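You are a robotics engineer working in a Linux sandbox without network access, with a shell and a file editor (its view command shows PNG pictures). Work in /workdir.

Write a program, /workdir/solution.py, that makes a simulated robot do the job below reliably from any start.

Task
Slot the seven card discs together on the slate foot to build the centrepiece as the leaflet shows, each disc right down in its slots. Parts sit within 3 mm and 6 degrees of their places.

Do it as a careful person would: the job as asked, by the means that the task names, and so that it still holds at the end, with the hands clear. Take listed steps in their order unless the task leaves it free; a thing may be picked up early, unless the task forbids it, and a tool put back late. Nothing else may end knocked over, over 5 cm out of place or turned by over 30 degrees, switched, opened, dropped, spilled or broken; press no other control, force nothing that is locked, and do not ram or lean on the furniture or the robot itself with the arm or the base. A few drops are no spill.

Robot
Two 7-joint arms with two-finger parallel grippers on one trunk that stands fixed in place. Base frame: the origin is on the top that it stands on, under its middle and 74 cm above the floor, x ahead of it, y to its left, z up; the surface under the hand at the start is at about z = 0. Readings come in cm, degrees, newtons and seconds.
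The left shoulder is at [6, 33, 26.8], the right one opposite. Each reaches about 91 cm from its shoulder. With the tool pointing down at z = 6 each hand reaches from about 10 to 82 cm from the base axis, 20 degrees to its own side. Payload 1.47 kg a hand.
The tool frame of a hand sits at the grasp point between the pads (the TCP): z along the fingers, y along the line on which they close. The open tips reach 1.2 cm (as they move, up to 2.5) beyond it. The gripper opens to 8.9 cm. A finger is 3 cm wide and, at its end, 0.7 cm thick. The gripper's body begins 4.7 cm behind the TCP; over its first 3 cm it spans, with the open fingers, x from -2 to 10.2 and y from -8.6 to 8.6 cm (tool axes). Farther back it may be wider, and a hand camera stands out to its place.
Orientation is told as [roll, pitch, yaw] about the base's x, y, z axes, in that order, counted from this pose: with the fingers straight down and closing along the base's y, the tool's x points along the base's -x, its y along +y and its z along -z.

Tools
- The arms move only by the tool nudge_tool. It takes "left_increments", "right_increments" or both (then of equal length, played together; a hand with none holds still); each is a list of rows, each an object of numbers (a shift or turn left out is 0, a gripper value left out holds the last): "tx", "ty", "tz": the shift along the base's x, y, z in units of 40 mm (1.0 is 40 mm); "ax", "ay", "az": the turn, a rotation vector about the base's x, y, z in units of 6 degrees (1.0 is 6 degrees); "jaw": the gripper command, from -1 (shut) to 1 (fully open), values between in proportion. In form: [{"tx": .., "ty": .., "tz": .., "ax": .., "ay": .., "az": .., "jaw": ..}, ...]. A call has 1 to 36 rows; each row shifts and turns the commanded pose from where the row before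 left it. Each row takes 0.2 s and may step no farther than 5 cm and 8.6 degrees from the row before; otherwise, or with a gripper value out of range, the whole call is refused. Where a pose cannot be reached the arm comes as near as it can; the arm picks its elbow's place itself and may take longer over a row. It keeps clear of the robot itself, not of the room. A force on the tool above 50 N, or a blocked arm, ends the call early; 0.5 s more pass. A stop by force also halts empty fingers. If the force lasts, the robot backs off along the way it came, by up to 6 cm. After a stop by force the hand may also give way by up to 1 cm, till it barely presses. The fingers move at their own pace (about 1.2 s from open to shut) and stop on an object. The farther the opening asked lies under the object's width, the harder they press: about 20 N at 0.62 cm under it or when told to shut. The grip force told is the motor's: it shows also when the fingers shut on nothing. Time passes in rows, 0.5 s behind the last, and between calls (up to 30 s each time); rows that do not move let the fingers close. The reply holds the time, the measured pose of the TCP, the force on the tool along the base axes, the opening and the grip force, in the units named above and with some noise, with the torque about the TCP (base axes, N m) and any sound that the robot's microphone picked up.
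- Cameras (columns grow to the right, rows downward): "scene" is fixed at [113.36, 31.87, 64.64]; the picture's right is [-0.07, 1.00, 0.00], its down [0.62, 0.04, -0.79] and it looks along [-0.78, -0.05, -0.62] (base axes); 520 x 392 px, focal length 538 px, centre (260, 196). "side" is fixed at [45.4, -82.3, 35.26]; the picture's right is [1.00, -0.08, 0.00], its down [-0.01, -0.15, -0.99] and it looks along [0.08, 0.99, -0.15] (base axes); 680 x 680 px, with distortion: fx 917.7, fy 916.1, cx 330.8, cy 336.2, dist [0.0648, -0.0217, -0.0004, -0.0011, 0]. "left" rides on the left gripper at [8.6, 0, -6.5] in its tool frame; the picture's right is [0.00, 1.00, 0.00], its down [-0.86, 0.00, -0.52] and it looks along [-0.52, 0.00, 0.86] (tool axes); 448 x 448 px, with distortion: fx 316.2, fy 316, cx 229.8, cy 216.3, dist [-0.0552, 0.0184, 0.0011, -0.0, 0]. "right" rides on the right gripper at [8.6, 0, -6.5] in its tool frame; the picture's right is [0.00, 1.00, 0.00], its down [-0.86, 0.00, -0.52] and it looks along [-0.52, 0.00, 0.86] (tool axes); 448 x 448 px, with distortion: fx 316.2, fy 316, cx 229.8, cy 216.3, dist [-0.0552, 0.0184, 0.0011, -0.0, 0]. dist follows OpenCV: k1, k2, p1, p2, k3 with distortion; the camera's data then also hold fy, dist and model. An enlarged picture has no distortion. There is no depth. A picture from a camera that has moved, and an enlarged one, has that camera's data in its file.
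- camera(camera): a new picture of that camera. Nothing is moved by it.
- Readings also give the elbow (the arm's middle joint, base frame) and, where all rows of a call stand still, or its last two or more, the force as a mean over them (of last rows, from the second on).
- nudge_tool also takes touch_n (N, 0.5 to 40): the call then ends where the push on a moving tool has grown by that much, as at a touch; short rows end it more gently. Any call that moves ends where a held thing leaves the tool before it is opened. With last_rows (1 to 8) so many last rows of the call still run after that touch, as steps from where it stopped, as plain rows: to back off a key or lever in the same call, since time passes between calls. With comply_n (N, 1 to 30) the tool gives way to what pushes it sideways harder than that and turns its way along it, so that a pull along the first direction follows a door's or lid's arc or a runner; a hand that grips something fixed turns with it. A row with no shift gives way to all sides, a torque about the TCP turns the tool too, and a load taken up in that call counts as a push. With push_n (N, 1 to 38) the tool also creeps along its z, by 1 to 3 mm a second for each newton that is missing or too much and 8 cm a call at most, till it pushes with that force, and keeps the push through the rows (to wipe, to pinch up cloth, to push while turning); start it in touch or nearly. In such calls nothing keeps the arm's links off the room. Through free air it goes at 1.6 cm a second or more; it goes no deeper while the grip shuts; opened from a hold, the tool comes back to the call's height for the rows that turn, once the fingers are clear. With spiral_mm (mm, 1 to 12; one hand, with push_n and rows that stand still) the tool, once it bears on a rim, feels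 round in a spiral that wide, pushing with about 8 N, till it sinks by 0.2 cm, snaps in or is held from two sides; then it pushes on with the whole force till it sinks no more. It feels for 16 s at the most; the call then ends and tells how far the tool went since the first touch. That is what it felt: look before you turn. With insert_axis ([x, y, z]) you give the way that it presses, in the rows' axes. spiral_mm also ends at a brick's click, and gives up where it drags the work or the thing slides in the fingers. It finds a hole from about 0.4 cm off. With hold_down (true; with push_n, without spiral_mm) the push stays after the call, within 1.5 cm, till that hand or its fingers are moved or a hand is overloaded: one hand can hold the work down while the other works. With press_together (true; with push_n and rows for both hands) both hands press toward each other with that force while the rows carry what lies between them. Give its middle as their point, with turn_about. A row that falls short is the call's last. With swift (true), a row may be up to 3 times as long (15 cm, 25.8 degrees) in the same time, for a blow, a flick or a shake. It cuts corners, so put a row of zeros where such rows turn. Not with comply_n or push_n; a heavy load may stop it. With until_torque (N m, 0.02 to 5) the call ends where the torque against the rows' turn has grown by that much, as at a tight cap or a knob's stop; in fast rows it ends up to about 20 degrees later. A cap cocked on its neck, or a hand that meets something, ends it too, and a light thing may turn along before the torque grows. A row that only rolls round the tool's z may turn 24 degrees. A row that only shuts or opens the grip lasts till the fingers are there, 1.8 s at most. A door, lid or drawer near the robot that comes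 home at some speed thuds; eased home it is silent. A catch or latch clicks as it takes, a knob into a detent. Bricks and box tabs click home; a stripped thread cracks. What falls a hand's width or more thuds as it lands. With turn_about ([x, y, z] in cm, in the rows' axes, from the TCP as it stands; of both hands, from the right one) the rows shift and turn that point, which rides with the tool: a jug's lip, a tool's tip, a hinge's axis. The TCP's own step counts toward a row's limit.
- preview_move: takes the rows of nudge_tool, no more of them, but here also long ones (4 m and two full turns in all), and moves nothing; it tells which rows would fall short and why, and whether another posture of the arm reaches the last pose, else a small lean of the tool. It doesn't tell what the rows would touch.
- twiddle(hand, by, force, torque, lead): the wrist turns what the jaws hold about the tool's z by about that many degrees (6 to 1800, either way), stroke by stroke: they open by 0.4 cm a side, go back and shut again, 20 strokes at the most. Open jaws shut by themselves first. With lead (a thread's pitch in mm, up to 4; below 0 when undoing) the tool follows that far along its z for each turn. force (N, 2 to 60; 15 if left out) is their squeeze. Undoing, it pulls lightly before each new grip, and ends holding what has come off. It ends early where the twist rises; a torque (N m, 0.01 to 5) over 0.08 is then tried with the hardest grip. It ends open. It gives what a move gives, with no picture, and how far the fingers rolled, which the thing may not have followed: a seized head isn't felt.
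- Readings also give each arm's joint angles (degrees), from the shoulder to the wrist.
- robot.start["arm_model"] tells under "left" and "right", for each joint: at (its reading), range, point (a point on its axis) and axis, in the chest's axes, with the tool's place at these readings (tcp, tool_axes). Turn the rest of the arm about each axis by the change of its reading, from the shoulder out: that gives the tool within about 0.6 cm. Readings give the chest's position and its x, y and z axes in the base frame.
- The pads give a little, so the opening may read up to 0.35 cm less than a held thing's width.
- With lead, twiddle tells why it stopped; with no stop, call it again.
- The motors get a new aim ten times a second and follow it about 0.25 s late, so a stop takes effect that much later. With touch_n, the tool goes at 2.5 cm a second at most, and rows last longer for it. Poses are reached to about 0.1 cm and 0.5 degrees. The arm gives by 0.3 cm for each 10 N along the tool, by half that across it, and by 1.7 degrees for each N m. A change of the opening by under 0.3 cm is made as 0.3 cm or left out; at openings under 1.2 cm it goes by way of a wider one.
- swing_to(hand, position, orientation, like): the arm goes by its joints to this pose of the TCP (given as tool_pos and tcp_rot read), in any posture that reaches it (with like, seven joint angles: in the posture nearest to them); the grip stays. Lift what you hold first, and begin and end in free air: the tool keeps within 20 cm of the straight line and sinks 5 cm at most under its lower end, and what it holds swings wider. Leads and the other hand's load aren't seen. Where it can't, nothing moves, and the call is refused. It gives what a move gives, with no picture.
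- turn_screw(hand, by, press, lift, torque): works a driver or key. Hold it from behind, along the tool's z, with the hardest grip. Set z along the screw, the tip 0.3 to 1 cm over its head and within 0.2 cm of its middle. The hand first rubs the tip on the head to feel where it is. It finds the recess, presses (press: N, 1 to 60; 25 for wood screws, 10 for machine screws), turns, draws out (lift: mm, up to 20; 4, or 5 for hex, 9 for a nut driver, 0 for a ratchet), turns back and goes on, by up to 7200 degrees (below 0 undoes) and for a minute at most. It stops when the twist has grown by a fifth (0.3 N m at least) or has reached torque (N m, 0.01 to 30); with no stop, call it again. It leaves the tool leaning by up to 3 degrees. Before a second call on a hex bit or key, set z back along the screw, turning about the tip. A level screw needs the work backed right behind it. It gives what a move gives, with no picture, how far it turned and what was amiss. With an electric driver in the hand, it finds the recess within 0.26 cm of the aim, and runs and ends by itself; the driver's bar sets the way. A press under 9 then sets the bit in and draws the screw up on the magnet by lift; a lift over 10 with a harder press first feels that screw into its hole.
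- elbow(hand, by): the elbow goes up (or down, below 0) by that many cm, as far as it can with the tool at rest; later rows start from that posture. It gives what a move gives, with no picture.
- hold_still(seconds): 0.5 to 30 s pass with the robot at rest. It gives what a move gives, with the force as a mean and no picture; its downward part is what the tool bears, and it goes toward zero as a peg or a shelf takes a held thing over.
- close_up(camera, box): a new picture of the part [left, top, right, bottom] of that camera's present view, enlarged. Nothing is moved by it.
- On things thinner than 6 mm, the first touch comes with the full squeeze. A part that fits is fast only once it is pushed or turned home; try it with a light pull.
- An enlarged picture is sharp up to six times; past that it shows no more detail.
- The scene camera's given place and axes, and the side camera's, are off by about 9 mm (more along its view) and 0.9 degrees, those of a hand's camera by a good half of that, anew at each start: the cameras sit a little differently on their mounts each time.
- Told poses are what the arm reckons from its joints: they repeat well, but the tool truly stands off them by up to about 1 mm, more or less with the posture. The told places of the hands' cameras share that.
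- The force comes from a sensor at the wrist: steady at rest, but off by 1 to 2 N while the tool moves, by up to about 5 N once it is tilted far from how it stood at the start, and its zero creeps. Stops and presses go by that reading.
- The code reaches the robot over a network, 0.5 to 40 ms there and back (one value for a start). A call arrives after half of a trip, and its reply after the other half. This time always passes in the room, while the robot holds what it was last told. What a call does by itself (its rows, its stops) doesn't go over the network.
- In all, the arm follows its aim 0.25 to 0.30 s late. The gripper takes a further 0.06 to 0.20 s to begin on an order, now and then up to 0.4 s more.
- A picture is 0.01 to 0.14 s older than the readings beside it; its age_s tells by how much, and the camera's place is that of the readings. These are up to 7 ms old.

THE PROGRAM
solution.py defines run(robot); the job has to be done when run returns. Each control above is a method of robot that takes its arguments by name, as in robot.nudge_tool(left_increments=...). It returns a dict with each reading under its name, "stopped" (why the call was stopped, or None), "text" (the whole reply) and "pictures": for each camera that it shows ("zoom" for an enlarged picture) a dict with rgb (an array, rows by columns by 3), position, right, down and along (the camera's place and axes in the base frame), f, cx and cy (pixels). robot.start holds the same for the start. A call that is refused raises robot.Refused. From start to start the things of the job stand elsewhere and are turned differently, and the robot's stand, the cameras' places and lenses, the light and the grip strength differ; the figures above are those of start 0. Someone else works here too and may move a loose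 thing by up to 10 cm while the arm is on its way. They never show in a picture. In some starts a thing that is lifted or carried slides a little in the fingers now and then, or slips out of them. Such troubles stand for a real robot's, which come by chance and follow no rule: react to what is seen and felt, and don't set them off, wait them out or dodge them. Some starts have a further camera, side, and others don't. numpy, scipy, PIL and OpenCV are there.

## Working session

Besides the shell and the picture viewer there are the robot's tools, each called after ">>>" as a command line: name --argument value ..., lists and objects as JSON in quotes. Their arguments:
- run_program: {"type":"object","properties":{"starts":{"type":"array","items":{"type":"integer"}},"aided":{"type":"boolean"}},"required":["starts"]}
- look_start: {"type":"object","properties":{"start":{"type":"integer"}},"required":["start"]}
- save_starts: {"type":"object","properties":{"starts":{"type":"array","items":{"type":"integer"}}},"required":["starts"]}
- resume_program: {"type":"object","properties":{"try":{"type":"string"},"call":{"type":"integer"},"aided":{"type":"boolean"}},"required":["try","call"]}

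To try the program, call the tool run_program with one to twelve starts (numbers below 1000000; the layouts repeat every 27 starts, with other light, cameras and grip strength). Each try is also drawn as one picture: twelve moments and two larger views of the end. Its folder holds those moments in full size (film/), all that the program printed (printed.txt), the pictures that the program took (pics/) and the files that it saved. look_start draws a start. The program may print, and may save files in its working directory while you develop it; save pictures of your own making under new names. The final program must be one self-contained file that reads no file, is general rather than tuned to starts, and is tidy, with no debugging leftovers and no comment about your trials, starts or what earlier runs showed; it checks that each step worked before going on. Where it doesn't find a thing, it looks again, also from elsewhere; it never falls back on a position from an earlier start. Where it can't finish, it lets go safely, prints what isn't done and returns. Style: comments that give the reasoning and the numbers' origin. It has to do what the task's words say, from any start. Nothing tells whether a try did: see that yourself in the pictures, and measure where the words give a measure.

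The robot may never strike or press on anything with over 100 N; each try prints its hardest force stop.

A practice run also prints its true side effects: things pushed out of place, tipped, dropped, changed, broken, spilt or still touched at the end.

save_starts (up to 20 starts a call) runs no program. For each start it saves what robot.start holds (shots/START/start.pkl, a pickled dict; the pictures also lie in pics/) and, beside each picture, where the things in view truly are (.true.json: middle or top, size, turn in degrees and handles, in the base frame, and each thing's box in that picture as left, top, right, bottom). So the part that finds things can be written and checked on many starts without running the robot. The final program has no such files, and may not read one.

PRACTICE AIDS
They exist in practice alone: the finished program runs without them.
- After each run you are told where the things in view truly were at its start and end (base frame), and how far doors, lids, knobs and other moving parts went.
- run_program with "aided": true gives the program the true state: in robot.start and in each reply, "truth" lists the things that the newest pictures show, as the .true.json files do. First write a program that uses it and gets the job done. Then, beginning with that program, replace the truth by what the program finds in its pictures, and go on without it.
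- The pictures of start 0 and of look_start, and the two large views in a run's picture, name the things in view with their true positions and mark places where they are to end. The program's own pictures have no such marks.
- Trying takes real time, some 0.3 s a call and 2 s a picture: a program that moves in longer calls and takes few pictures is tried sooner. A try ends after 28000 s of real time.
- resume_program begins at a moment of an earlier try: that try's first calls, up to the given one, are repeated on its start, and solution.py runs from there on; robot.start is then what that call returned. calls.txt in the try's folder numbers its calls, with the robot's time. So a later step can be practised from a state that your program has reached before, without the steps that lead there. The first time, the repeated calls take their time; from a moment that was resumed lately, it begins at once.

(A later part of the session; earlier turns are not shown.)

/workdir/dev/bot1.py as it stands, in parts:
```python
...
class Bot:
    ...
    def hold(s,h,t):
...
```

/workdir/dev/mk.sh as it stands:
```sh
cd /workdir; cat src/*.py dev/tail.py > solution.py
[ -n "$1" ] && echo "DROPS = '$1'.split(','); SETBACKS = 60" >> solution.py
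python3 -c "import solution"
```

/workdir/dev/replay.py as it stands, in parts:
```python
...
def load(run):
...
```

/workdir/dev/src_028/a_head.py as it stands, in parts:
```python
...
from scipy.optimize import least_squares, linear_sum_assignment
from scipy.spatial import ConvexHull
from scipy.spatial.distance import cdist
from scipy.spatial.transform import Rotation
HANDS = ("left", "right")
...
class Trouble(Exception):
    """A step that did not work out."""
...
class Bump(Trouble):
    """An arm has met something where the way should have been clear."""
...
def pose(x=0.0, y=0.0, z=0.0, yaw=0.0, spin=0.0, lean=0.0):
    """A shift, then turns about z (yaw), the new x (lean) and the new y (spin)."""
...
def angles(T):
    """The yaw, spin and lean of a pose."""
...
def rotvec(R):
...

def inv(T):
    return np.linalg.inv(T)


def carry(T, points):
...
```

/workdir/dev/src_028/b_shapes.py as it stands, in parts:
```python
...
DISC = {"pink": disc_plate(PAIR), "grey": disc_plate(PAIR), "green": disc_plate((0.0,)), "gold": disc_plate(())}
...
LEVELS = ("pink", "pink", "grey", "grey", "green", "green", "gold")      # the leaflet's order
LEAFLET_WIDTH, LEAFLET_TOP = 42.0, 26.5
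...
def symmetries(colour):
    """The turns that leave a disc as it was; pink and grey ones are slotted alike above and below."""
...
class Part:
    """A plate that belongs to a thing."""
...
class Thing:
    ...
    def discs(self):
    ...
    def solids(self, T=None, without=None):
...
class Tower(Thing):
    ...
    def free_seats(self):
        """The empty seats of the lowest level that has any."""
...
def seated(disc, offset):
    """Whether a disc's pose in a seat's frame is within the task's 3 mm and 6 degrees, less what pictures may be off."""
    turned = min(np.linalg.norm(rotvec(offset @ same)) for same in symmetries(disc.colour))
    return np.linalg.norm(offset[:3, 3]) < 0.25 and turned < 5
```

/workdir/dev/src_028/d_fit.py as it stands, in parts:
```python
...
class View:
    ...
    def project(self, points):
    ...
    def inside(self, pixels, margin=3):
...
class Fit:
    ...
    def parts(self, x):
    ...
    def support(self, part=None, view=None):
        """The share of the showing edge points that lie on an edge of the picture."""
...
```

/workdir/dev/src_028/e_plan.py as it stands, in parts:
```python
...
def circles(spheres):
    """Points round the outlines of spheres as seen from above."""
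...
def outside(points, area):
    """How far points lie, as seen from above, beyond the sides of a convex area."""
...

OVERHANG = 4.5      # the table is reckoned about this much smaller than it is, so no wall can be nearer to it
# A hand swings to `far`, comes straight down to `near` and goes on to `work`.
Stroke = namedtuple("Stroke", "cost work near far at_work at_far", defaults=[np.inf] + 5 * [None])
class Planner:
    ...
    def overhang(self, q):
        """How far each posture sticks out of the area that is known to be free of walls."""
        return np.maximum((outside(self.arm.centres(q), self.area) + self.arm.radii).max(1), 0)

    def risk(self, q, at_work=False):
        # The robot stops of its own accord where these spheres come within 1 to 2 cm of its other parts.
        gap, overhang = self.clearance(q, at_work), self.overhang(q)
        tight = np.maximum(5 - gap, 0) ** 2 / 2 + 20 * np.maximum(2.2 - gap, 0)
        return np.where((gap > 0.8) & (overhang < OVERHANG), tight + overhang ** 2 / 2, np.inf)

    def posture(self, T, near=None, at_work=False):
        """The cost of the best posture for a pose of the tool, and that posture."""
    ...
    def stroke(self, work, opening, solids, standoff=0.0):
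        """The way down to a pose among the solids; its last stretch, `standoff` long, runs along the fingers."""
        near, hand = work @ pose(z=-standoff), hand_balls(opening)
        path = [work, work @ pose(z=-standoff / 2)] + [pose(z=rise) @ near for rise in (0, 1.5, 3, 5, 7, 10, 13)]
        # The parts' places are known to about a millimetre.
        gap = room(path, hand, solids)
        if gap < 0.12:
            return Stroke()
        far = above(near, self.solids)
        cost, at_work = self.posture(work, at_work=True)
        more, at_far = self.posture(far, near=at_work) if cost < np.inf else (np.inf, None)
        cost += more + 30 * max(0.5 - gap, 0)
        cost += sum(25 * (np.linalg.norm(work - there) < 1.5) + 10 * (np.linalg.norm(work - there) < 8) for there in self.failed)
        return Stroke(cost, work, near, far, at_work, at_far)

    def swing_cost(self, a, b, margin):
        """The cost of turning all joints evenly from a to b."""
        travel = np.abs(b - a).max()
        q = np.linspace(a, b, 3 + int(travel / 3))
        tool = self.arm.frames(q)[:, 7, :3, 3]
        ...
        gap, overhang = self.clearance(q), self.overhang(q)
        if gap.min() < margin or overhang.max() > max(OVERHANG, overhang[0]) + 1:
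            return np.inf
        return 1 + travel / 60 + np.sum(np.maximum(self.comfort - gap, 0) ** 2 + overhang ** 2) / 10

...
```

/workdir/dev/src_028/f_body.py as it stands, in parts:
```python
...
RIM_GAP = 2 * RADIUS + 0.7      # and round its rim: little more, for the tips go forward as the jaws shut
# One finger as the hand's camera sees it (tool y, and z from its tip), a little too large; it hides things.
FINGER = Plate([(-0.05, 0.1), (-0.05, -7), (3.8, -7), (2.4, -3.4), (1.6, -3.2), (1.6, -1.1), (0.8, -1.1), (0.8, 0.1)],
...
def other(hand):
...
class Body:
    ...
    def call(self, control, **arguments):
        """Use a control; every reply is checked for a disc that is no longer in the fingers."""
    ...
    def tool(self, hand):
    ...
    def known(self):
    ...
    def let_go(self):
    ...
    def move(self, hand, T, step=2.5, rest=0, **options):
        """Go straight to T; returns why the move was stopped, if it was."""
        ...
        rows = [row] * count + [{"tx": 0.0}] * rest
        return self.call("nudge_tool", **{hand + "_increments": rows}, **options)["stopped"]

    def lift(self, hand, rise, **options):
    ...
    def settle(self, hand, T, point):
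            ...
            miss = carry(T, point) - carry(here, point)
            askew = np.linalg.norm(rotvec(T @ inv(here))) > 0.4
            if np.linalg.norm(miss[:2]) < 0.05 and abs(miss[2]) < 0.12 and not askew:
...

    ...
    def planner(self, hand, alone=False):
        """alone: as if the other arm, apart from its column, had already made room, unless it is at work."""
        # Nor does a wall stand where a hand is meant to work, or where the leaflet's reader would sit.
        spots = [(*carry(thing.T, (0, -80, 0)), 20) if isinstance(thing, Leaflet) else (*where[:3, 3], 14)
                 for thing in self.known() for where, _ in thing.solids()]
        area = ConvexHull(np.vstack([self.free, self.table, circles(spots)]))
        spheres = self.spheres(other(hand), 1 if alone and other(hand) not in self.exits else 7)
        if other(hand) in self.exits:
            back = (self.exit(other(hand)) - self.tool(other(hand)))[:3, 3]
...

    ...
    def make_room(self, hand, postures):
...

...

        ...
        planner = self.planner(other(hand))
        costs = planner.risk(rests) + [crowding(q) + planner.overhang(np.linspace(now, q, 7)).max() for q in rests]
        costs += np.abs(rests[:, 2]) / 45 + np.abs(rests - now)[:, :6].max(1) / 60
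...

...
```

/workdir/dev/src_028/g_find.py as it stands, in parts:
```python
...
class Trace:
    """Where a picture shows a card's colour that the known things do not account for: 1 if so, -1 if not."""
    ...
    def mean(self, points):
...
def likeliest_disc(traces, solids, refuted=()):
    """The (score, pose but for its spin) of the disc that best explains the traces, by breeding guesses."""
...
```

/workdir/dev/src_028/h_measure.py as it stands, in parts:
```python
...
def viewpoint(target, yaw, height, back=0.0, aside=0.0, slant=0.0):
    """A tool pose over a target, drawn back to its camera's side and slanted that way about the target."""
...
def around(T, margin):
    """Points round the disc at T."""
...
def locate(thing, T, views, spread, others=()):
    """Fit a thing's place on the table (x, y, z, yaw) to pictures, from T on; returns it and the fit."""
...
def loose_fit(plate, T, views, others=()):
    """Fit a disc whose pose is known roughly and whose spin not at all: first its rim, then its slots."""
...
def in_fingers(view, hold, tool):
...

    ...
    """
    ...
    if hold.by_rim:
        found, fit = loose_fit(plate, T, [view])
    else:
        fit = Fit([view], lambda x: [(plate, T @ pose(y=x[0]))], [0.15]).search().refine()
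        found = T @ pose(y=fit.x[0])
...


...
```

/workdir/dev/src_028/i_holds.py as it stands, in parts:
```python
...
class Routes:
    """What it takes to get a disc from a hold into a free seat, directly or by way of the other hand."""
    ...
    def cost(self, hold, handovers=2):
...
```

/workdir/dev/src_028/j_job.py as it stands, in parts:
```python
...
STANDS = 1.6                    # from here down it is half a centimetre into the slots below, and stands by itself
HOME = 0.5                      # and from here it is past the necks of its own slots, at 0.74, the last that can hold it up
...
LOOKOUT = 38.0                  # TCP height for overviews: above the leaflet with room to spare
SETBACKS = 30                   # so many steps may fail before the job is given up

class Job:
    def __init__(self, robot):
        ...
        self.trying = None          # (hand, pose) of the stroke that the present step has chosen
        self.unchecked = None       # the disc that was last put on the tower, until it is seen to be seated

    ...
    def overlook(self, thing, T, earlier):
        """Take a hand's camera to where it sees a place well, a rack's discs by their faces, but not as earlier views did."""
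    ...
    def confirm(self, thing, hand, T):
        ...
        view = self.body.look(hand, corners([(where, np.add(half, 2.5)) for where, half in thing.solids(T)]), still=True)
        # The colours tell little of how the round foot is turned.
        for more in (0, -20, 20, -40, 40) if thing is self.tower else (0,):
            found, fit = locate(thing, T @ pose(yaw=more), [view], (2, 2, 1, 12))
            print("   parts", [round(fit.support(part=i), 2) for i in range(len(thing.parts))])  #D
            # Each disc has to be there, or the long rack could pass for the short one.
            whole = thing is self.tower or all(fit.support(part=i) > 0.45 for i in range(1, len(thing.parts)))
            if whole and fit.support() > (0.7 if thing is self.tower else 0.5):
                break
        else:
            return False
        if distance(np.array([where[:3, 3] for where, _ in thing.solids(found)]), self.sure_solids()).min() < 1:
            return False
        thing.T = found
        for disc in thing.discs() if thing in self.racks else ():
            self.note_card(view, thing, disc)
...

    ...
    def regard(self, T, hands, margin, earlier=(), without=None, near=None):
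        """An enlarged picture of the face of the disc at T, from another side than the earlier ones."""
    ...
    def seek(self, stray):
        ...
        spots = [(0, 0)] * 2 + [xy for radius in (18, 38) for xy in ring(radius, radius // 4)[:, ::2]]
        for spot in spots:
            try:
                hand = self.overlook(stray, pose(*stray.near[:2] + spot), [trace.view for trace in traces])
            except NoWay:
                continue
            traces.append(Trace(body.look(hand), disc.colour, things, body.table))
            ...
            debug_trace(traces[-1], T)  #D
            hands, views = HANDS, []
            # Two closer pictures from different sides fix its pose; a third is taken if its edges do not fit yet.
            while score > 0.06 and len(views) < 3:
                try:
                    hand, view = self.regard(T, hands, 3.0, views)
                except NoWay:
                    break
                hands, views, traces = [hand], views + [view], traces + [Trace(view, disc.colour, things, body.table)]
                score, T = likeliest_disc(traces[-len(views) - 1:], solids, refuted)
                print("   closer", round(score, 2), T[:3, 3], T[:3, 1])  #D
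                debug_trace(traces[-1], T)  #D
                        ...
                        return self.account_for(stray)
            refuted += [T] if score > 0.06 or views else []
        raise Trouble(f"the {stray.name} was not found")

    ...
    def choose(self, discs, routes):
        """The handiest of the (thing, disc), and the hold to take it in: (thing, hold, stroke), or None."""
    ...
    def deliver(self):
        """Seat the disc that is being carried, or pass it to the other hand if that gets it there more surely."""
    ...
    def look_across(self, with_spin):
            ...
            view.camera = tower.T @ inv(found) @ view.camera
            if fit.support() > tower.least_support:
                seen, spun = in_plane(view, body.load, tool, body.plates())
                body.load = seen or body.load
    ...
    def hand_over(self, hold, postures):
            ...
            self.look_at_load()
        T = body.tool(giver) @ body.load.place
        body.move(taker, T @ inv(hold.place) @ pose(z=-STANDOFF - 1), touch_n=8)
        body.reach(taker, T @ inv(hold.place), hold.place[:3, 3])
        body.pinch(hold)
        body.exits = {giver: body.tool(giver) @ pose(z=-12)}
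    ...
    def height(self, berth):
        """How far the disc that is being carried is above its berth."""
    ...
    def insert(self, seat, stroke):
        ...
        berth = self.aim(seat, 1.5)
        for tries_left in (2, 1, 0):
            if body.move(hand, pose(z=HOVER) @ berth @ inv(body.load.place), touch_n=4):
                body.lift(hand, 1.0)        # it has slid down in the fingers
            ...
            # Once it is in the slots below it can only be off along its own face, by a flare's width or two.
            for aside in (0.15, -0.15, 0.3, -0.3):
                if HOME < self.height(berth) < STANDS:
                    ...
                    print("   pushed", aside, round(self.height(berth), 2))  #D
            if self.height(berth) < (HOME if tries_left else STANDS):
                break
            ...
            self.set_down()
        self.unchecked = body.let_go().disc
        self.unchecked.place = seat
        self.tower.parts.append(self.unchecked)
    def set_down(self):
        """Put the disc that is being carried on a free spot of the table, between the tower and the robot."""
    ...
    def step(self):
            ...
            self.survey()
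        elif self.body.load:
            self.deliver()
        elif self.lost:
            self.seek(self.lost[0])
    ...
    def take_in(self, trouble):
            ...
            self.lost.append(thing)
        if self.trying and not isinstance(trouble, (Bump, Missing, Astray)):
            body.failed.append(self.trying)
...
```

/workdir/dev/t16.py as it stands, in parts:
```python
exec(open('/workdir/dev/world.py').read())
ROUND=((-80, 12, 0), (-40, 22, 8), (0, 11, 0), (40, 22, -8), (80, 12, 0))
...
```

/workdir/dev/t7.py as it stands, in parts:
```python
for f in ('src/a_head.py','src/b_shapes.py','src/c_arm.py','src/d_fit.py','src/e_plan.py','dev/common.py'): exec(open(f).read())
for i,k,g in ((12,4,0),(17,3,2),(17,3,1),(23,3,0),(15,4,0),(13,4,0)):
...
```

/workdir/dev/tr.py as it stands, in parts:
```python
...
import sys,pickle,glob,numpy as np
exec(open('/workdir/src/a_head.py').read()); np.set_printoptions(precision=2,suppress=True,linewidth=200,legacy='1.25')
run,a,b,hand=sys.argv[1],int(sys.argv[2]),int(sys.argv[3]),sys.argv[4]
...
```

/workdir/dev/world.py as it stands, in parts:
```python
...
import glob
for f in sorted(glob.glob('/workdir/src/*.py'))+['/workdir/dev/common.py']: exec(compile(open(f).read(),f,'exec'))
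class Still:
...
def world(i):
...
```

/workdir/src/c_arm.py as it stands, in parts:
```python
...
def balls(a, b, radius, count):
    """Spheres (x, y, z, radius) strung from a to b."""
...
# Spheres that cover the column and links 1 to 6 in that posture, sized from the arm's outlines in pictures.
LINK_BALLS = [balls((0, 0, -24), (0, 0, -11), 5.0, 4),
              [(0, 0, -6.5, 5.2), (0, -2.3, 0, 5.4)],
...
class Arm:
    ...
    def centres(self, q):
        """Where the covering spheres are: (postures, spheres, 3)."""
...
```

```bash
cd /workdir && python3 - <<'EOF'
def sub(f,a,b,n=1):
    s=open(f).read(); assert s.count(a)>=1,(f,a); assert n!=1 or s.count(a)==1,(f,a,s.count(a)); open(f,'w').write(s.replace(a,b))
sub('src/a_head.py','from scipy.spatial import ConvexHull\n','from scipy.spatial import ConvexHull, HalfspaceIntersection\n')
sub('src/e_plan.py','''OVERHANG = 4.5      # the table is reckoned about this much smaller than it is, so no wall can be nearer to it
''','''def shrunk(points, margin, inner):
    """The corners of the convex area round the points, drawn in by a margin; `inner` stays inside it."""
    return HalfspaceIntersection(ConvexHull(points).equations + (0, 0, margin), inner).intersections


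''')
sub('src/e_plan.py','''        """How far each posture sticks out of the area that is known to be free of walls."""
        return np.maximum((outside(self.arm.centres(q), self.area) + self.arm.radii).max(1), 0)
''','''        """How far each posture sticks out of the area that is known to be free of walls; below 0 if it stays inside."""
        return (outside(self.arm.centres(q), self.area) + self.arm.radii)[:, self.arm.link >= 2].max(1)
''')
sub('src/e_plan.py','''        # The robot stops of its own accord where these spheres come within 1 to 2 cm of its other parts.
''','''        # The robot stops of its own accord where these spheres come within about 1 cm of its other parts.
''')
sub('src/e_plan.py','''        return np.where((gap > 0.8) & (overhang < OVERHANG), tight + overhang ** 2 / 2, np.inf)''',
'''        return np.where((gap > 1) & (overhang < 0.5), tight + np.maximum(overhang + 3, 0) ** 2 / 2, np.inf)''')
sub('src/e_plan.py','''        cost += more + 30 * max(0.5 - gap, 0)
''','''        if more < np.inf:
            more += self.risk(np.linspace(at_work, at_far, 6)[1:-1], at_work=True).max() / 2
        cost += more + 30 * max(0.5 - gap, 0)
''')
sub('src/e_plan.py','''overhang.max() > max(OVERHANG, overhang[0]) + 1:''','''overhang.max() > max(overhang[0], 0) + 1:''')
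sub('src/e_plan.py','''np.maximum(self.comfort - gap, 0) ** 2 + overhang ** 2) / 10''','''np.maximum(self.comfort - gap, 0) ** 2 + np.maximum(overhang + 3, 0) ** 2) / 10''')
sub('src/f_body.py','''        spots = [(*carry(thing.T, (0, -80, 0)), 20) if isinstance(thing, Leaflet) else (*where[:3, 3], 14)
                 for thing in self.known() for where, _ in thing.solids()]
        area = ConvexHull(np.vstack([self.free, self.table, circles(spots)]))
''','''        spots = [(*carry(thing.T, (0, -80, 0)), 20) if isinstance(thing, Leaflet) else (*where[:3, 3], 14)
                 for thing in self.known() if not isinstance(thing, Stray) for where, _ in thing.solids()]
        table = shrunk(self.table, WALL_MARGIN, np.mean([arm.shoulder[:2] for arm in self.arms.values()], 0))
        area = ConvexHull(np.vstack([self.free, table, circles(spots)]))
''')
sub('src/f_body.py','''# One finger as the hand's camera''','''WALL_MARGIN = 4.0               # a wall may stand right at the table's edge, which the pictures place to about 2
# One finger as the hand's camera''')
sub('src/f_body.py','''planner.overhang(np.linspace(now, q, 7)).max() for q in rests]''','''planner.overhang(np.linspace(now, q, 7)).max(initial=0) for q in rests]''')
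sub('src/h_measure.py','''        found, fit = loose_fit(plate, T, [view])
    else:''','''        found, fit = loose_fit(plate, T, [view])
        found = min((found @ same for same in symmetries(hold.disc.colour)), key=lambda alike: apart(alike, T))
    else:''')
sub('src/a_head.py','''def inv(T):''','''def apart(A, B):
    """By how many degrees two poses are turned against each other."""
    return np.linalg.norm(rotvec(A @ inv(B)))


def inv(T):''')
sub('src/b_shapes.py','''min(np.linalg.norm(rotvec(offset @ same)) for same in symmetries(disc.colour))''','''min(apart(offset, same) for same in symmetries(disc.colour))''')
sub('src/f_body.py','''askew = np.linalg.norm(rotvec(T @ inv(here))) > 0.4''','''askew = apart(T, here) > 0.4''')
sub('src/j_job.py','''        T = body.tool(giver) @ body.load.place
        body.move(taker,''','''        T = body.tool(giver) @ body.load.place
        if apart(T @ inv(hold.place), body.tool(taker)) > 25:
            raise Trouble(f"the {hold.disc.colour} disc has turned in the fingers")
        body.move(taker,''')
sub('src/f_body.py','''        return self.call("nudge_tool", **{hand + "_increments": rows}, **options)["stopped"]
''','''        stopped = self.call("nudge_tool", **{hand + "_increments": rows}, **options)["stopped"]
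        if stopped and "on something outside" in stopped:
            raise Bump(f"the {hand} arm was stopped on its way: {stopped}")
        return stopped
''')
EOF
cat > dev/t_plan.py <<'EOF'
"""python3 dev/t_plan.py SRC i,j,.. : offline planning of the whole job with true places"""
import sys,glob
SRC=sys.argv[1]
exec(open('/workdir/dev/world.py').read().replace('/workdir/src/*.py',f'/workdir/{SRC}/*.py'))
_p=print
def print(*a): pass
def debug(*a): pass
for i in map(int,sys.argv[2].split(',')):
    t0=time.time(); job=world(i); b=job.body
    if any(t.T is None for t in b.things): _p(i,'truth incomplete',[t.name for t in b.things if t.T is None]); continue
    # overviews with nothing known
    keep=[t.T for t in b.things]; out=[]
    for t in b.things: t.T=None
    b.floor=LEAFLET_TOP
    for t,T in zip(b.things,keep):
        if t is not job.leaflet:
            P={h:b.planner(h,alone=True) for h in HANDS}
            out.append(min(P[h].posture(viewpoint((*T[:2,3],0),angles(T)[0]+m,LOOKOUT,k))[0] for h in HANDS for m in range(0,360,30) for k in (4,12,22)))
        t.T=T
    b.floor=0
    line=f"{i:2d} over {np.round(out).astype(int).tolist() if np.isfinite(out).all() else out} |"
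    for level in (0,2,4,6):
        routes=Routes(b,job.tower); cs=[]
        for rack in job.racks:
            for d in rack.discs():
                d.colour=LEVELS[level]
                c=job.choose([(rack,d)],routes)
                if c is None: cs.append('--'); continue
                cs.append(f"{c[1].hand[0]}{c[2].cost+routes.cost(c[1]):.0f}")
        line+=' '+' '.join(cs)+' |'
        for seat in job.tower.free_seats(): job.tower.parts.append(Part(DISC[LEVELS[level]],seat,LEVELS[level]))
    _p(line,f"{time.time()-t0:.0f}s",flush=True)
EOF
(timeout 570 python3 dev/t_plan.py dev/src_028 0,6,1,12,15,18,19,7,13,17,20,23,24,25,26 > view/p_old.txt 2>&1 &); timeout 570 python3 dev/t_plan.py src 0,6,1,12,15,18,19,7,13,17,20,23,24,25,26 > view/p_new.txt 2>&1; sleep 3; cat view/p_old.txt; echo; cat view/p_new.txt
```

```text
 0 over [0, 0, 0] | l7 l8 l8 l15 l7 l7 l7 | l7 l8 l8 l15 l7 l7 l7 | l7 l8 l8 l15 l7 l7 l7 | l7 l9 l9 l15 l6 l6 l7 | 5s
 6 over [0, 0, 0] | l8 l8 l8 l13 l7 l7 l7 | l8 l8 l8 l13 l7 l7 l7 | l8 l8 l8 l12 l7 l7 l7 | l7 l7 l7 l12 l6 l6 l6 | 5s
1 truth incomplete ['rack for 4']
12 over [0, 0, 0] | l29 l7 l8 l7 r16 r13 r13 | l30 l7 l8 l7 r15 r12 r12 | l29 l23 r17 r12 r12 r9 r9 | l27 l22 r15 r11 r10 r8 r8 | 7s
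15 over [0, 0, 0] | l29 l9 l8 l7 r24 r24 r25 | l29 l9 l8 l7 r21 r20 r20 | l30 l9 l8 l7 r16 r15 r15 | l29 l9 l8 l7 r15 r14 r14 | 7s
18 truth incomplete ['rack for 4']
19 truth incomplete ['rack for 4']
 7 over [0, 0, 0] | r10 r10 r10 r10 l33 l10 l10 | r8 r7 r7 r7 l31 l8 l8 | r7 r7 r7 r7 l24 l7 l7 | r8 r8 r7 r7 l33 l10 l10 | 8s
13 over [0, 0, 0] | r20 r11 r7 r7 l7 l7 l7 | r20 r11 r7 r7 l9 l9 l9 | r20 r11 r7 r7 l8 l8 l8 | r20 r11 r7 r7 l16 l16 l16 | 7s
17 truth incomplete ['leaflet', 'rack for 4']
20 over [0, 0, 0] | r15 r14 l14 l10 l9 l7 l7 | r19 r18 l15 l10 l9 l7 l7 | r28 l24 l15 l10 l9 l7 l7 | r15 r14 l14 l9 l9 l6 l6 | 7s
23 over [0, 0, 0] | r8 r8 r7 r7 l37 l24 l7 | r9 r10 l9 l8 l36 l24 l7 | r9 r10 l8 l8 l37 l24 l7 | r13 l16 l8 l7 l31 l24 l6 | 9s
24 truth incomplete ['rack for 4']
25 over [0, 0, 0] | r10 r11 r10 r10 l38 l6 l6 | r9 r9 r9 r9 l38 l6 l6 | r8 r8 r8 r8 l38 l7 l7 | r7 r7 r7 r7 l38 l6 l6 | 9s
26 truth incomplete ['rack for 4']

 0 over [0, 0, 0] | l7 l8 l13 l23 l7 l7 l7 | l7 l8 l12 l23 l7 l7 l7 | l7 l8 l13 l23 l7 l7 l7 | l7 l9 l14 l22 l6 l6 l7 | 6s
 6 over [0, 0, 0] | l8 l8 l21 l32 l7 l7 l7 | l8 l8 l21 l30 l7 l7 l7 | l9 l9 l22 l32 l8 l8 l8 | l8 l8 l21 l26 l7 l7 l7 | 7s
1 truth incomplete ['rack for 4']
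12 over [0, 0, 0] | l27 l7 l8 l7 r16 r13 r13 | l28 l7 l8 l7 r15 r12 r12 | l27 l20 r17 r12 r12 r9 r9 | l26 l19 r15 r11 r10 r8 r8 | 8s
15 over [1, 0, 0] | l29 l16 l14 l12 r25 r25 r26 | l29 l15 l14 l12 r26 r25 r25 | l29 l16 l14 l12 r23 r22 r22 | l30 l16 l14 l13 r19 r18 r18 | 8s
18 truth incomplete ['rack for 4']
19 truth incomplete ['rack for 4']
 7 over [1, 0, 0] | r16 r16 r16 r16 l38 l30 l29 | r14 r13 r13 r13 l45 l19 l18 | r16 r16 r16 r16 l48 l37 l36 | r14 r14 r14 r18 l42 l19 l18 | 9s
13 over [1, 0, 0] | r20 r13 r7 r7 l15 l14 l14 | r24 r18 r11 r11 l20 l17 l17 | r25 r19 r12 r12 l39 l36 r28 | r34 r28 r13 r13 l18 l16 l16 | 9s
17 truth incomplete ['leaflet', 'rack for 4']
20 over [1, 0, 0] | r54 r33 l28 l19 l9 l7 l7 | r43 r30 l29 l19 l10 l7 l7 | r40 r39 l29 l19 l10 l7 l7 | r37 r21 l28 l19 l9 l6 l6 | 10s
23 over [1, 0, 0] | r21 l12 l9 l8 l38 l26 l7 | r18 l12 l9 l8 l36 l26 l7 | l20 l11 l8 l8 l37 l25 l7 | r17 l17 l8 l7 l32 l25 l6 | 9s
24 truth incomplete ['rack for 4']
25 over [1, 0, 0] | r11 r11 r10 r10 l35 l6 l6 | r9 r9 r9 r9 l35 l6 l6 | r8 r8 r8 r8 l35 l7 l7 | r7 r7 r7 r7 l35 l6 l6 | 9s
26 truth incomplete ['rack for 4']
```

```bash
cd /workdir && cat > dev/ed.py <<'EOF'
def sub(f,a,b):
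    f='/workdir/src/'+f; s=open(f).read(); assert s.count(a)==1,(f,a,s.count(a)); open(f,'w').write(s.replace(a,b))
EOF
python3 - <<'EOF'
import sys; sys.path.insert(0,'dev')
from ed import sub
sub('c_arm.py','''LINK_BALLS = [balls((0, 0, -24), (0, 0, -11), 5.0, 4),''','''LINK_BALLS = [balls((0, 0, -20), (0, 0, -11), 5.0, 3) + [(0, 0, -26.8, 7.0), (-6.5, 0, -23.5, 3.0)],''')
sub('j_job.py','''        # The colours tell little of how the round foot is turned.
        for more in (0, -20, 20, -40, 40) if thing is self.tower else (0,):
            found, fit = locate(thing, T @ pose(yaw=more), [view], (2, 2, 1, 12))
            print("   parts", [round(fit.support(part=i), 2) for i in range(len(thing.parts))])  #D
            # Each disc has to be there, or the long rack could pass for the short one.
            whole = thing is self.tower or all(fit.support(part=i) > 0.45 for i in range(1, len(thing.parts)))
            if whole and fit.support() > (0.7 if thing is self.tower else 0.5):
                break
        else:
            return False
        if distance''','''        # The colours tell little of how the round foot is turned.
        fits = []
        for more in sorted(range(-160, 181, 20), key=abs) if thing is self.tower else (0,):
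            fits.append(locate(thing, T @ pose(yaw=more), [view], (2, 2, 1, 12)))
            if fits[-1][1].support() > 0.8:
                break
        found, fit = max(fits, key=lambda entry: entry[1].support())
        print("   parts", [round(fit.support(part=i), 2) for i in range(len(thing.parts))])  #D
        # Each disc has to be there, or the long rack could pass for the short one.
        whole = thing is self.tower or all(fit.support(part=i) > 0.45 for i in range(1, len(thing.parts)))
        # Two small fins could fit other edges by chance; the many edges of a row or a pile of discs cannot.
        if not whole or fit.support() < (thing.least_support if thing.discs() else 0.7):
            return False
        if distance''')
sub('j_job.py','''        for spot in spots:
            try:
                hand = self.overlook(stray,''','''        for spot in spots:
            if np.any(spot) and outside(stray.near[:2] + spot, ConvexHull(body.table)) > 5:
                continue
            try:
                hand = self.overlook(stray,''')
sub('j_job.py','''            hands, views = HANDS, []
            # Two closer pictures from different sides fix its pose; a third is taken if its edges do not fit yet.
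            while score > 0.06 and len(views) < 3:
                try:
                    hand, view = self.regard(T, hands, 3.0, views)
                except NoWay:
                    break
                hands, views, traces = [hand], views + [view], traces + [Trace(view, disc.colour, things, body.table)]
                score, T = likeliest_disc(traces[-len(views) - 1:], solids, refuted)
''','''            hands, views, tried = HANDS, [], []
            # Two closer pictures from different sides fix its pose; more are taken if its edges do not fit yet.
            while score > 0.06 and len(tried) < 4:
                tried.append(T)
                try:
                    hand, view = self.regard(T, hands, 3.0, views)
                except NoWay:
                    break
                hands, traces = [hand], traces + [Trace(view, disc.colour, things, body.table)]
                score, T = likeliest_disc(traces[-len(tried) - 1:], solids, refuted)
                views = [view for view in views + [view] if view.inside(view.project(around(T, 0))).mean() > 0.6][-3:]
''')
sub('j_job.py','''            refuted += [T] if score > 0.06 or views else []
''','''            refuted += tried
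''')
sub('j_job.py','''            if fit.support() > tower.least_support:
                seen, spun''','''            if fit.support() > 0.7:
                seen, spun''')
sub('j_job.py','''        for tries_left in (2, 1, 0):
''','''        for _ in range(3):
''')
sub('j_job.py','''for aside in (0.15, -0.15, 0.3, -0.3):''','''for aside in (0, 0.15, -0.15, 0.3, -0.3):''')
sub('j_job.py','''            if self.height(berth) < (HOME if tries_left else STANDS):''','''            if self.height(berth) < STANDS:''')
sub('j_job.py','''        elif self.body.load:
            self.deliver()
''','''        elif self.body.load and self.stalls >= STALLS:
            self.stalls = 0
            self.set_down()
        elif self.body.load:
            self.deliver()
''')
sub('j_job.py','''        if self.trying and not isinstance''','''        self.stalls = self.stalls + 1 if body.load else 0
        if self.trying and not isinstance''')
sub('j_job.py','''        self.unchecked = body.let_go().disc
''','''        self.unchecked, self.stalls = body.let_go().disc, 0
''')
sub('j_job.py','''        self.unchecked = None       # the disc that was last''','''        self.stalls = 0             # steps that have failed with the present disc in the fingers
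        self.unchecked = None       # the disc that was last''')
sub('j_job.py','''SETBACKS = 30 ''','''STALLS = 4                      # after so many failures with one hold, the disc is set down and taken anew
SETBACKS = 30 ''')
EOF
grep -n "least_support" src/*.py; sh dev/mk.sh
```

```text
src/b_shapes.py:204:    least_support = 0.55        # the share of its edges that a picture has to show if it is there
src/b_shapes.py:228:    least_support = 0.4         # the board's own edges are faint
src/d_fit.py:195:    def least_support(self):
src/j_job.py:83:        if not whole or fit.support() < (thing.least_support if thing.discs() else 0.7):
src/j_job.py:216:                    if fit.support() > 0.62 and fit.least_support() > 0.45:
src/j_job.py:259:            if fit.support() < thing.least_support:
src/j_job.py:303:        if fit.least_support() > 0.55:
src/j_job.py:305:        return fit.least_support() > 0.55
src/j_job.py:317:            if fit.support() > thing.least_support:
src/j_job.py:535:        if fit.support() < tower.least_support:
```

```bash
cd /workdir && python3 - <<'EOF'
import sys; sys.path.insert(0,'dev')
from ed import sub
sub('j_job.py','(thing.least_support if thing.discs() else 0.7):','(0.7 if thing is self.tower and not thing.discs() else 0.5):')
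EOF
sh dev/mk.sh
```

```text
(no output)
```

>>> run_program --starts '[8,26,1,13,20,15]' --aided true

```text
start 8: the program ran to its end; ended at 374 s after 267 calls; force stops 0; side effects: none; picture: runs/030_start8/film.png
truly, at the start (base frame, cm): slate foot middle [46.8, 24.3, 2.8], turned 48.0 degrees; slotted disc middle [37.6, 7.5, 4.2], turned 66.0 degrees; slotted disc middle [60.0, 31.0, 4.2], turned 80.0 degrees; slotted disc middle [32.6, 9.7, 4.2], turned 66.0 degrees; slotted disc middle [70.8, 29.0, 4.2], turned 80.0 degrees; slotted disc middle [42.6, 5.2, 4.2], turned 66.0 degrees; slotted disc middle [65.4, 30.0, 4.2], turned 80.0 degrees; slotted disc middle [27.6, 12.0, 4.2], turned 66.0 degrees; leaflet middle [31.8, 52.4, 13.3], turned 25.0 degrees; disc rack middle [35.2, 8.7, 0.8], turned 66.0 degrees; disc rack middle [65.5, 30.1, 0.8], turned 80.0 degrees
truly, at the end (base frame, cm): slate foot middle [46.8, 24.3, 2.8], turned 48.0 degrees; slotted disc middle [45.4, 22.8, 5.6], turned -42.0 degrees; slotted disc middle [48.1, 25.7, 5.6], turned -42.0 degrees; slotted disc middle [48.3, 22.9, 9.2], turned 48.0 degrees; slotted disc middle [45.3, 25.6, 9.2], turned 48.0 degrees; slotted disc middle [48.1, 25.7, 12.8], turned 138.0 degrees; slotted disc middle [45.4, 22.8, 12.8], turned -42.0 degrees; slotted disc middle [46.8, 24.3, 16.8], turned 47.0 degrees; disc rack middle [65.5, 30.1, 0.8], turned 80.0 degrees; disc rack middle [35.1, 8.7, 0.8], turned 66.0 degrees; leaflet middle [31.8, 52.4, 13.3], turned 25.0 degrees
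truly, parts that move: window handle turns from 0 (shut) to 90 (open) degrees: 0 at the start, 0 to 0 on the way, 0 at the end
DONE 373.7
calls 267 cpu 39

start 26: the program ran to its end; ended at 424 s after 283 calls; force stops 0; side effects: none; picture: runs/030_start26/film.png
truly, at the start (base frame, cm): slate foot middle [14.5, -5.9, 2.8], turned -107.0 degrees; slotted disc middle [7.8, 12.5, 4.2], turned -62.0 degrees; slotted disc middle [29.3, -29.8, 4.2], turned -82.0 degrees; slotted disc middle [12.7, 15.1, 4.2], turned -62.0 degrees; slotted disc middle [18.4, -31.4, 4.2], turned -82.0 degrees; slotted disc middle [2.9, 10.0, 4.2], turned -62.0 degrees; slotted disc middle [23.8, -30.6, 4.2], turned -82.0 degrees; slotted disc middle [17.6, 17.6, 4.2], turned -62.0 degrees; leaflet middle [53.0, -2.9, 13.3], turned -98.0 degrees; disc rack middle [23.8, -30.7, 0.8], turned -82.0 degrees
truly, at the end (base frame, cm): slate foot middle [14.5, -5.9, 2.8], turned -107.0 degrees; slotted disc middle [13.9, -7.9, 5.6], turned -17.0 degrees; slotted disc middle [15.1, -4.0, 5.6], turned -16.0 degrees; slotted disc middle [16.4, -6.5, 9.2], turned -107.0 degrees; slotted disc middle [12.6, -5.3, 9.2], turned 73.0 degrees; slotted disc middle [13.9, -7.8, 12.8], turned 164.0 degrees; slotted disc middle [15.1, -4.0, 12.8], turned -17.0 degrees; slotted disc middle [14.5, -5.9, 16.8], turned -107.0 degrees; disc rack middle [10.3, 13.7, 0.8], turned -62.0 degrees; leaflet middle [53.0, -2.9, 13.3], turned -98.0 degrees; disc rack middle [23.8, -30.7, 0.8], turned -82.0 degrees
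DONE 424.2
calls 283 cpu 53

start 1: the program ran to its end; ended at 488 s after 327 calls; force stops 0; side effects: none; picture: runs/030_start1/film.png
truly, at the start (base frame, cm): slate foot middle [20.8, -27.2, 2.8], turned -69.0 degrees; slotted disc middle [1.1, -18.0, 4.2], turned -50.0 degrees; slotted disc middle [35.8, -31.1, 4.2], turned -26.0 degrees; slotted disc middle [5.3, -14.5, 4.2], turned -50.0 degrees; slotted disc middle [31.0, -41.0, 4.2], turned -26.0 degrees; slotted disc middle [-3.1, -21.6, 4.2], turned -50.0 degrees; slotted disc middle [33.4, -36.1, 4.2], turned -26.0 degrees; slotted disc middle [9.5, -10.9, 4.2], turned -50.0 degrees; leaflet middle [43.9, -9.0, 13.3], turned -34.0 degrees; disc rack middle [33.5, -36.1, 0.8], turned -26.0 degrees; window handle middle [34.3, -90.0, 28.7], turned to 0.0 degrees (shut 0.0, open 90.0)
truly, at the end (base frame, cm): slate foot middle [20.8, -27.2, 2.8], turned -69.0 degrees; slotted disc middle [21.6, -29.1, 5.6], turned -159.0 degrees; slotted disc middle [20.2, -25.3, 5.6], turned -159.0 degrees; slotted disc middle [22.8, -26.5, 9.2], turned -69.0 degrees; slotted disc middle [19.0, -27.9, 9.2], turned 110.0 degrees; slotted disc middle [21.6, -29.1, 12.8], turned -159.0 degrees; slotted disc middle [20.2, -25.3, 12.8], turned 21.0 degrees; slotted disc middle [20.9, -27.2, 16.8], turned -69.0 degrees; disc rack middle [33.5, -36.1, 0.8], turned -26.0 degrees; leaflet middle [43.9, -9.0, 13.3], turned -34.0 degrees; disc rack middle [3.3, -16.3, 0.8], turned -50.0 degrees
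truly, parts that move: window handle turns from 0 (shut) to 90 (open) degrees: 0 at the start, 0 to 0 on the way, 0 at the end
Setback: the foot is not where it was
DEV at call 49 72.9
DONE 488.1
calls 327 cpu 58

start 13: the program ran to its end; ended at 434 s after 308 calls; force stops 0; side effects: none; picture: runs/030_start13/film.png
truly, at the start (base frame, cm): slate foot middle [16.4, 1.8, 2.8], turned -84.0 degrees; slotted disc middle [16.2, 17.5, 4.2], turned -76.0 degrees; slotted disc middle [27.8, -20.0, 4.2], turned -71.0 degrees; slotted disc middle [21.5, 18.9, 4.2], turned -76.0 degrees; slotted disc middle [17.4, -23.6, 4.2], turned -71.0 degrees; slotted disc middle [10.9, 16.2, 4.2], turned -76.0 degrees; slotted disc middle [22.6, -21.8, 4.2], turned -71.0 degrees; slotted disc middle [26.8, 20.3, 4.2], turned -76.0 degrees; leaflet middle [49.5, 6.5, 13.3], turned -76.0 degrees; disc rack middle [22.7, -21.9, 0.8], turned -71.0 degrees; disc rack middle [18.9, 18.1, 0.8], turned -76.0 degrees
truly, at the end (base frame, cm): slate foot middle [16.4, 1.8, 2.8], turned -84.0 degrees; slotted disc middle [16.2, 3.8, 5.6], turned 6.0 degrees; slotted disc middle [16.7, -0.1, 5.6], turned 6.0 degrees; slotted disc middle [14.4, 1.6, 9.2], turned -84.0 degrees; slotted disc middle [18.4, 2.1, 9.2], turned -84.0 degrees; slotted disc middle [16.2, 3.8, 12.8], turned 6.0 degrees; slotted disc middle [16.6, -0.2, 12.8], turned 6.0 degrees; slotted disc middle [16.4, 1.9, 16.8], turned -84.0 degrees; disc rack middle [18.9, 18.1, 0.8], turned -76.0 degrees; leaflet middle [49.5, 6.5, 13.3], turned -76.0 degrees; disc rack middle [22.7, -21.9, 0.8], turned -71.0 degrees
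DONE 433.9
calls 308 cpu 55

start 20: the program ran to its end; ended at 475 s after 336 calls; force stops 0; side effects: none; picture: runs/030_start20/film.png
truly, at the start (base frame, cm): slate foot middle [19.1, -9.5, 2.8], turned -97.0 degrees; slotted disc middle [15.7, 10.7, 4.2], turned -95.0 degrees; slotted disc middle [27.3, -23.6, 4.2], turned -87.0 degrees; slotted disc middle [21.2, 10.2, 4.2], turned -95.0 degrees; slotted disc middle [16.4, -24.2, 4.2], turned -87.0 degrees; slotted disc middle [10.2, 11.2, 4.2], turned -95.0 degrees; slotted disc middle [21.9, -23.9, 4.2], turned -87.0 degrees; slotted disc middle [26.7, 9.7, 4.2], turned -95.0 degrees; leaflet middle [51.5, -1.3, 13.3], turned -102.0 degrees; disc rack middle [21.9, -24.0, 0.8], turned -87.0 degrees; disc rack middle [18.4, 10.3, 0.8], turned -95.0 degrees
truly, at the end (base frame, cm): slate foot middle [19.1, -9.5, 2.8], turned -97.0 degrees; slotted disc middle [19.4, -7.5, 5.6], turned -7.0 degrees; slotted disc middle [18.9, -11.5, 5.6], turned -7.0 degrees; slotted disc middle [21.1, -9.8, 9.2], turned -98.0 degrees; slotted disc middle [17.2, -9.3, 9.2], turned -98.0 degrees; slotted disc middle [18.9, -11.5, 12.8], turned 173.0 degrees; slotted disc middle [19.4, -7.6, 12.8], turned -7.0 degrees; slotted disc middle [19.1, -9.5, 16.8], turned -97.0 degrees; disc rack middle [21.8, -24.0, 0.8], turned -87.0 degrees; leaflet middle [51.5, -1.3, 13.3], turned -102.0 degrees; disc rack middle [18.2, 10.3, 0.8], turned -95.0 degrees
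Setback: the left hand cannot work there
DEV at call 156 224.5
Setback: a gold disc has slipped out of the fingers
DEV at call 291 412.9
DONE 475.2
calls 336 cpu 55

start 15: the program ran to its end; ended at 429 s after 284 calls; force stops 0; side effects: none; picture: runs/030_start15/film.png
truly, at the start (base frame, cm): slate foot middle [22.5, -29.3, 2.8], turned -38.0 degrees; slotted disc middle [7.8, -13.6, 4.2], turned -67.0 degrees; slotted disc middle [39.8, -47.4, 4.2], turned -67.0 degrees; slotted disc middle [12.9, -11.5, 4.2], turned -67.0 degrees; slotted disc middle [29.7, -51.8, 4.2], turned -67.0 degrees; slotted disc middle [2.7, -15.7, 4.2], turned -67.0 degrees; slotted disc middle [34.8, -49.6, 4.2], turned -67.0 degrees; slotted disc middle [17.9, -9.3, 4.2], turned -67.0 degrees; leaflet middle [45.7, 0.3, 13.3], turned -24.0 degrees; disc rack middle [34.8, -49.7, 0.8], turned -67.0 degrees; disc rack middle [10.4, -12.6, 0.8], turned -67.0 degrees
truly, at the end (base frame, cm): slate foot middle [22.5, -29.3, 2.8], turned -38.0 degrees; slotted disc middle [24.1, -30.5, 5.6], turned -128.0 degrees; slotted disc middle [20.9, -28.1, 5.6], turned 52.0 degrees; slotted disc middle [23.7, -27.7, 9.2], turned -37.0 degrees; slotted disc middle [21.3, -30.9, 9.2], turned -38.0 degrees; slotted disc middle [20.9, -28.1, 12.8], turned -127.0 degrees; slotted disc middle [24.1, -30.5, 12.8], turned 52.0 degrees; slotted disc middle [22.5, -29.3, 16.8], turned -38.0 degrees; leaflet middle [45.7, 0.3, 13.3], turned -24.0 degrees; disc rack middle [10.5, -12.6, 0.8], turned -67.0 degrees
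DONE 429.0
calls 284 cpu 47
```

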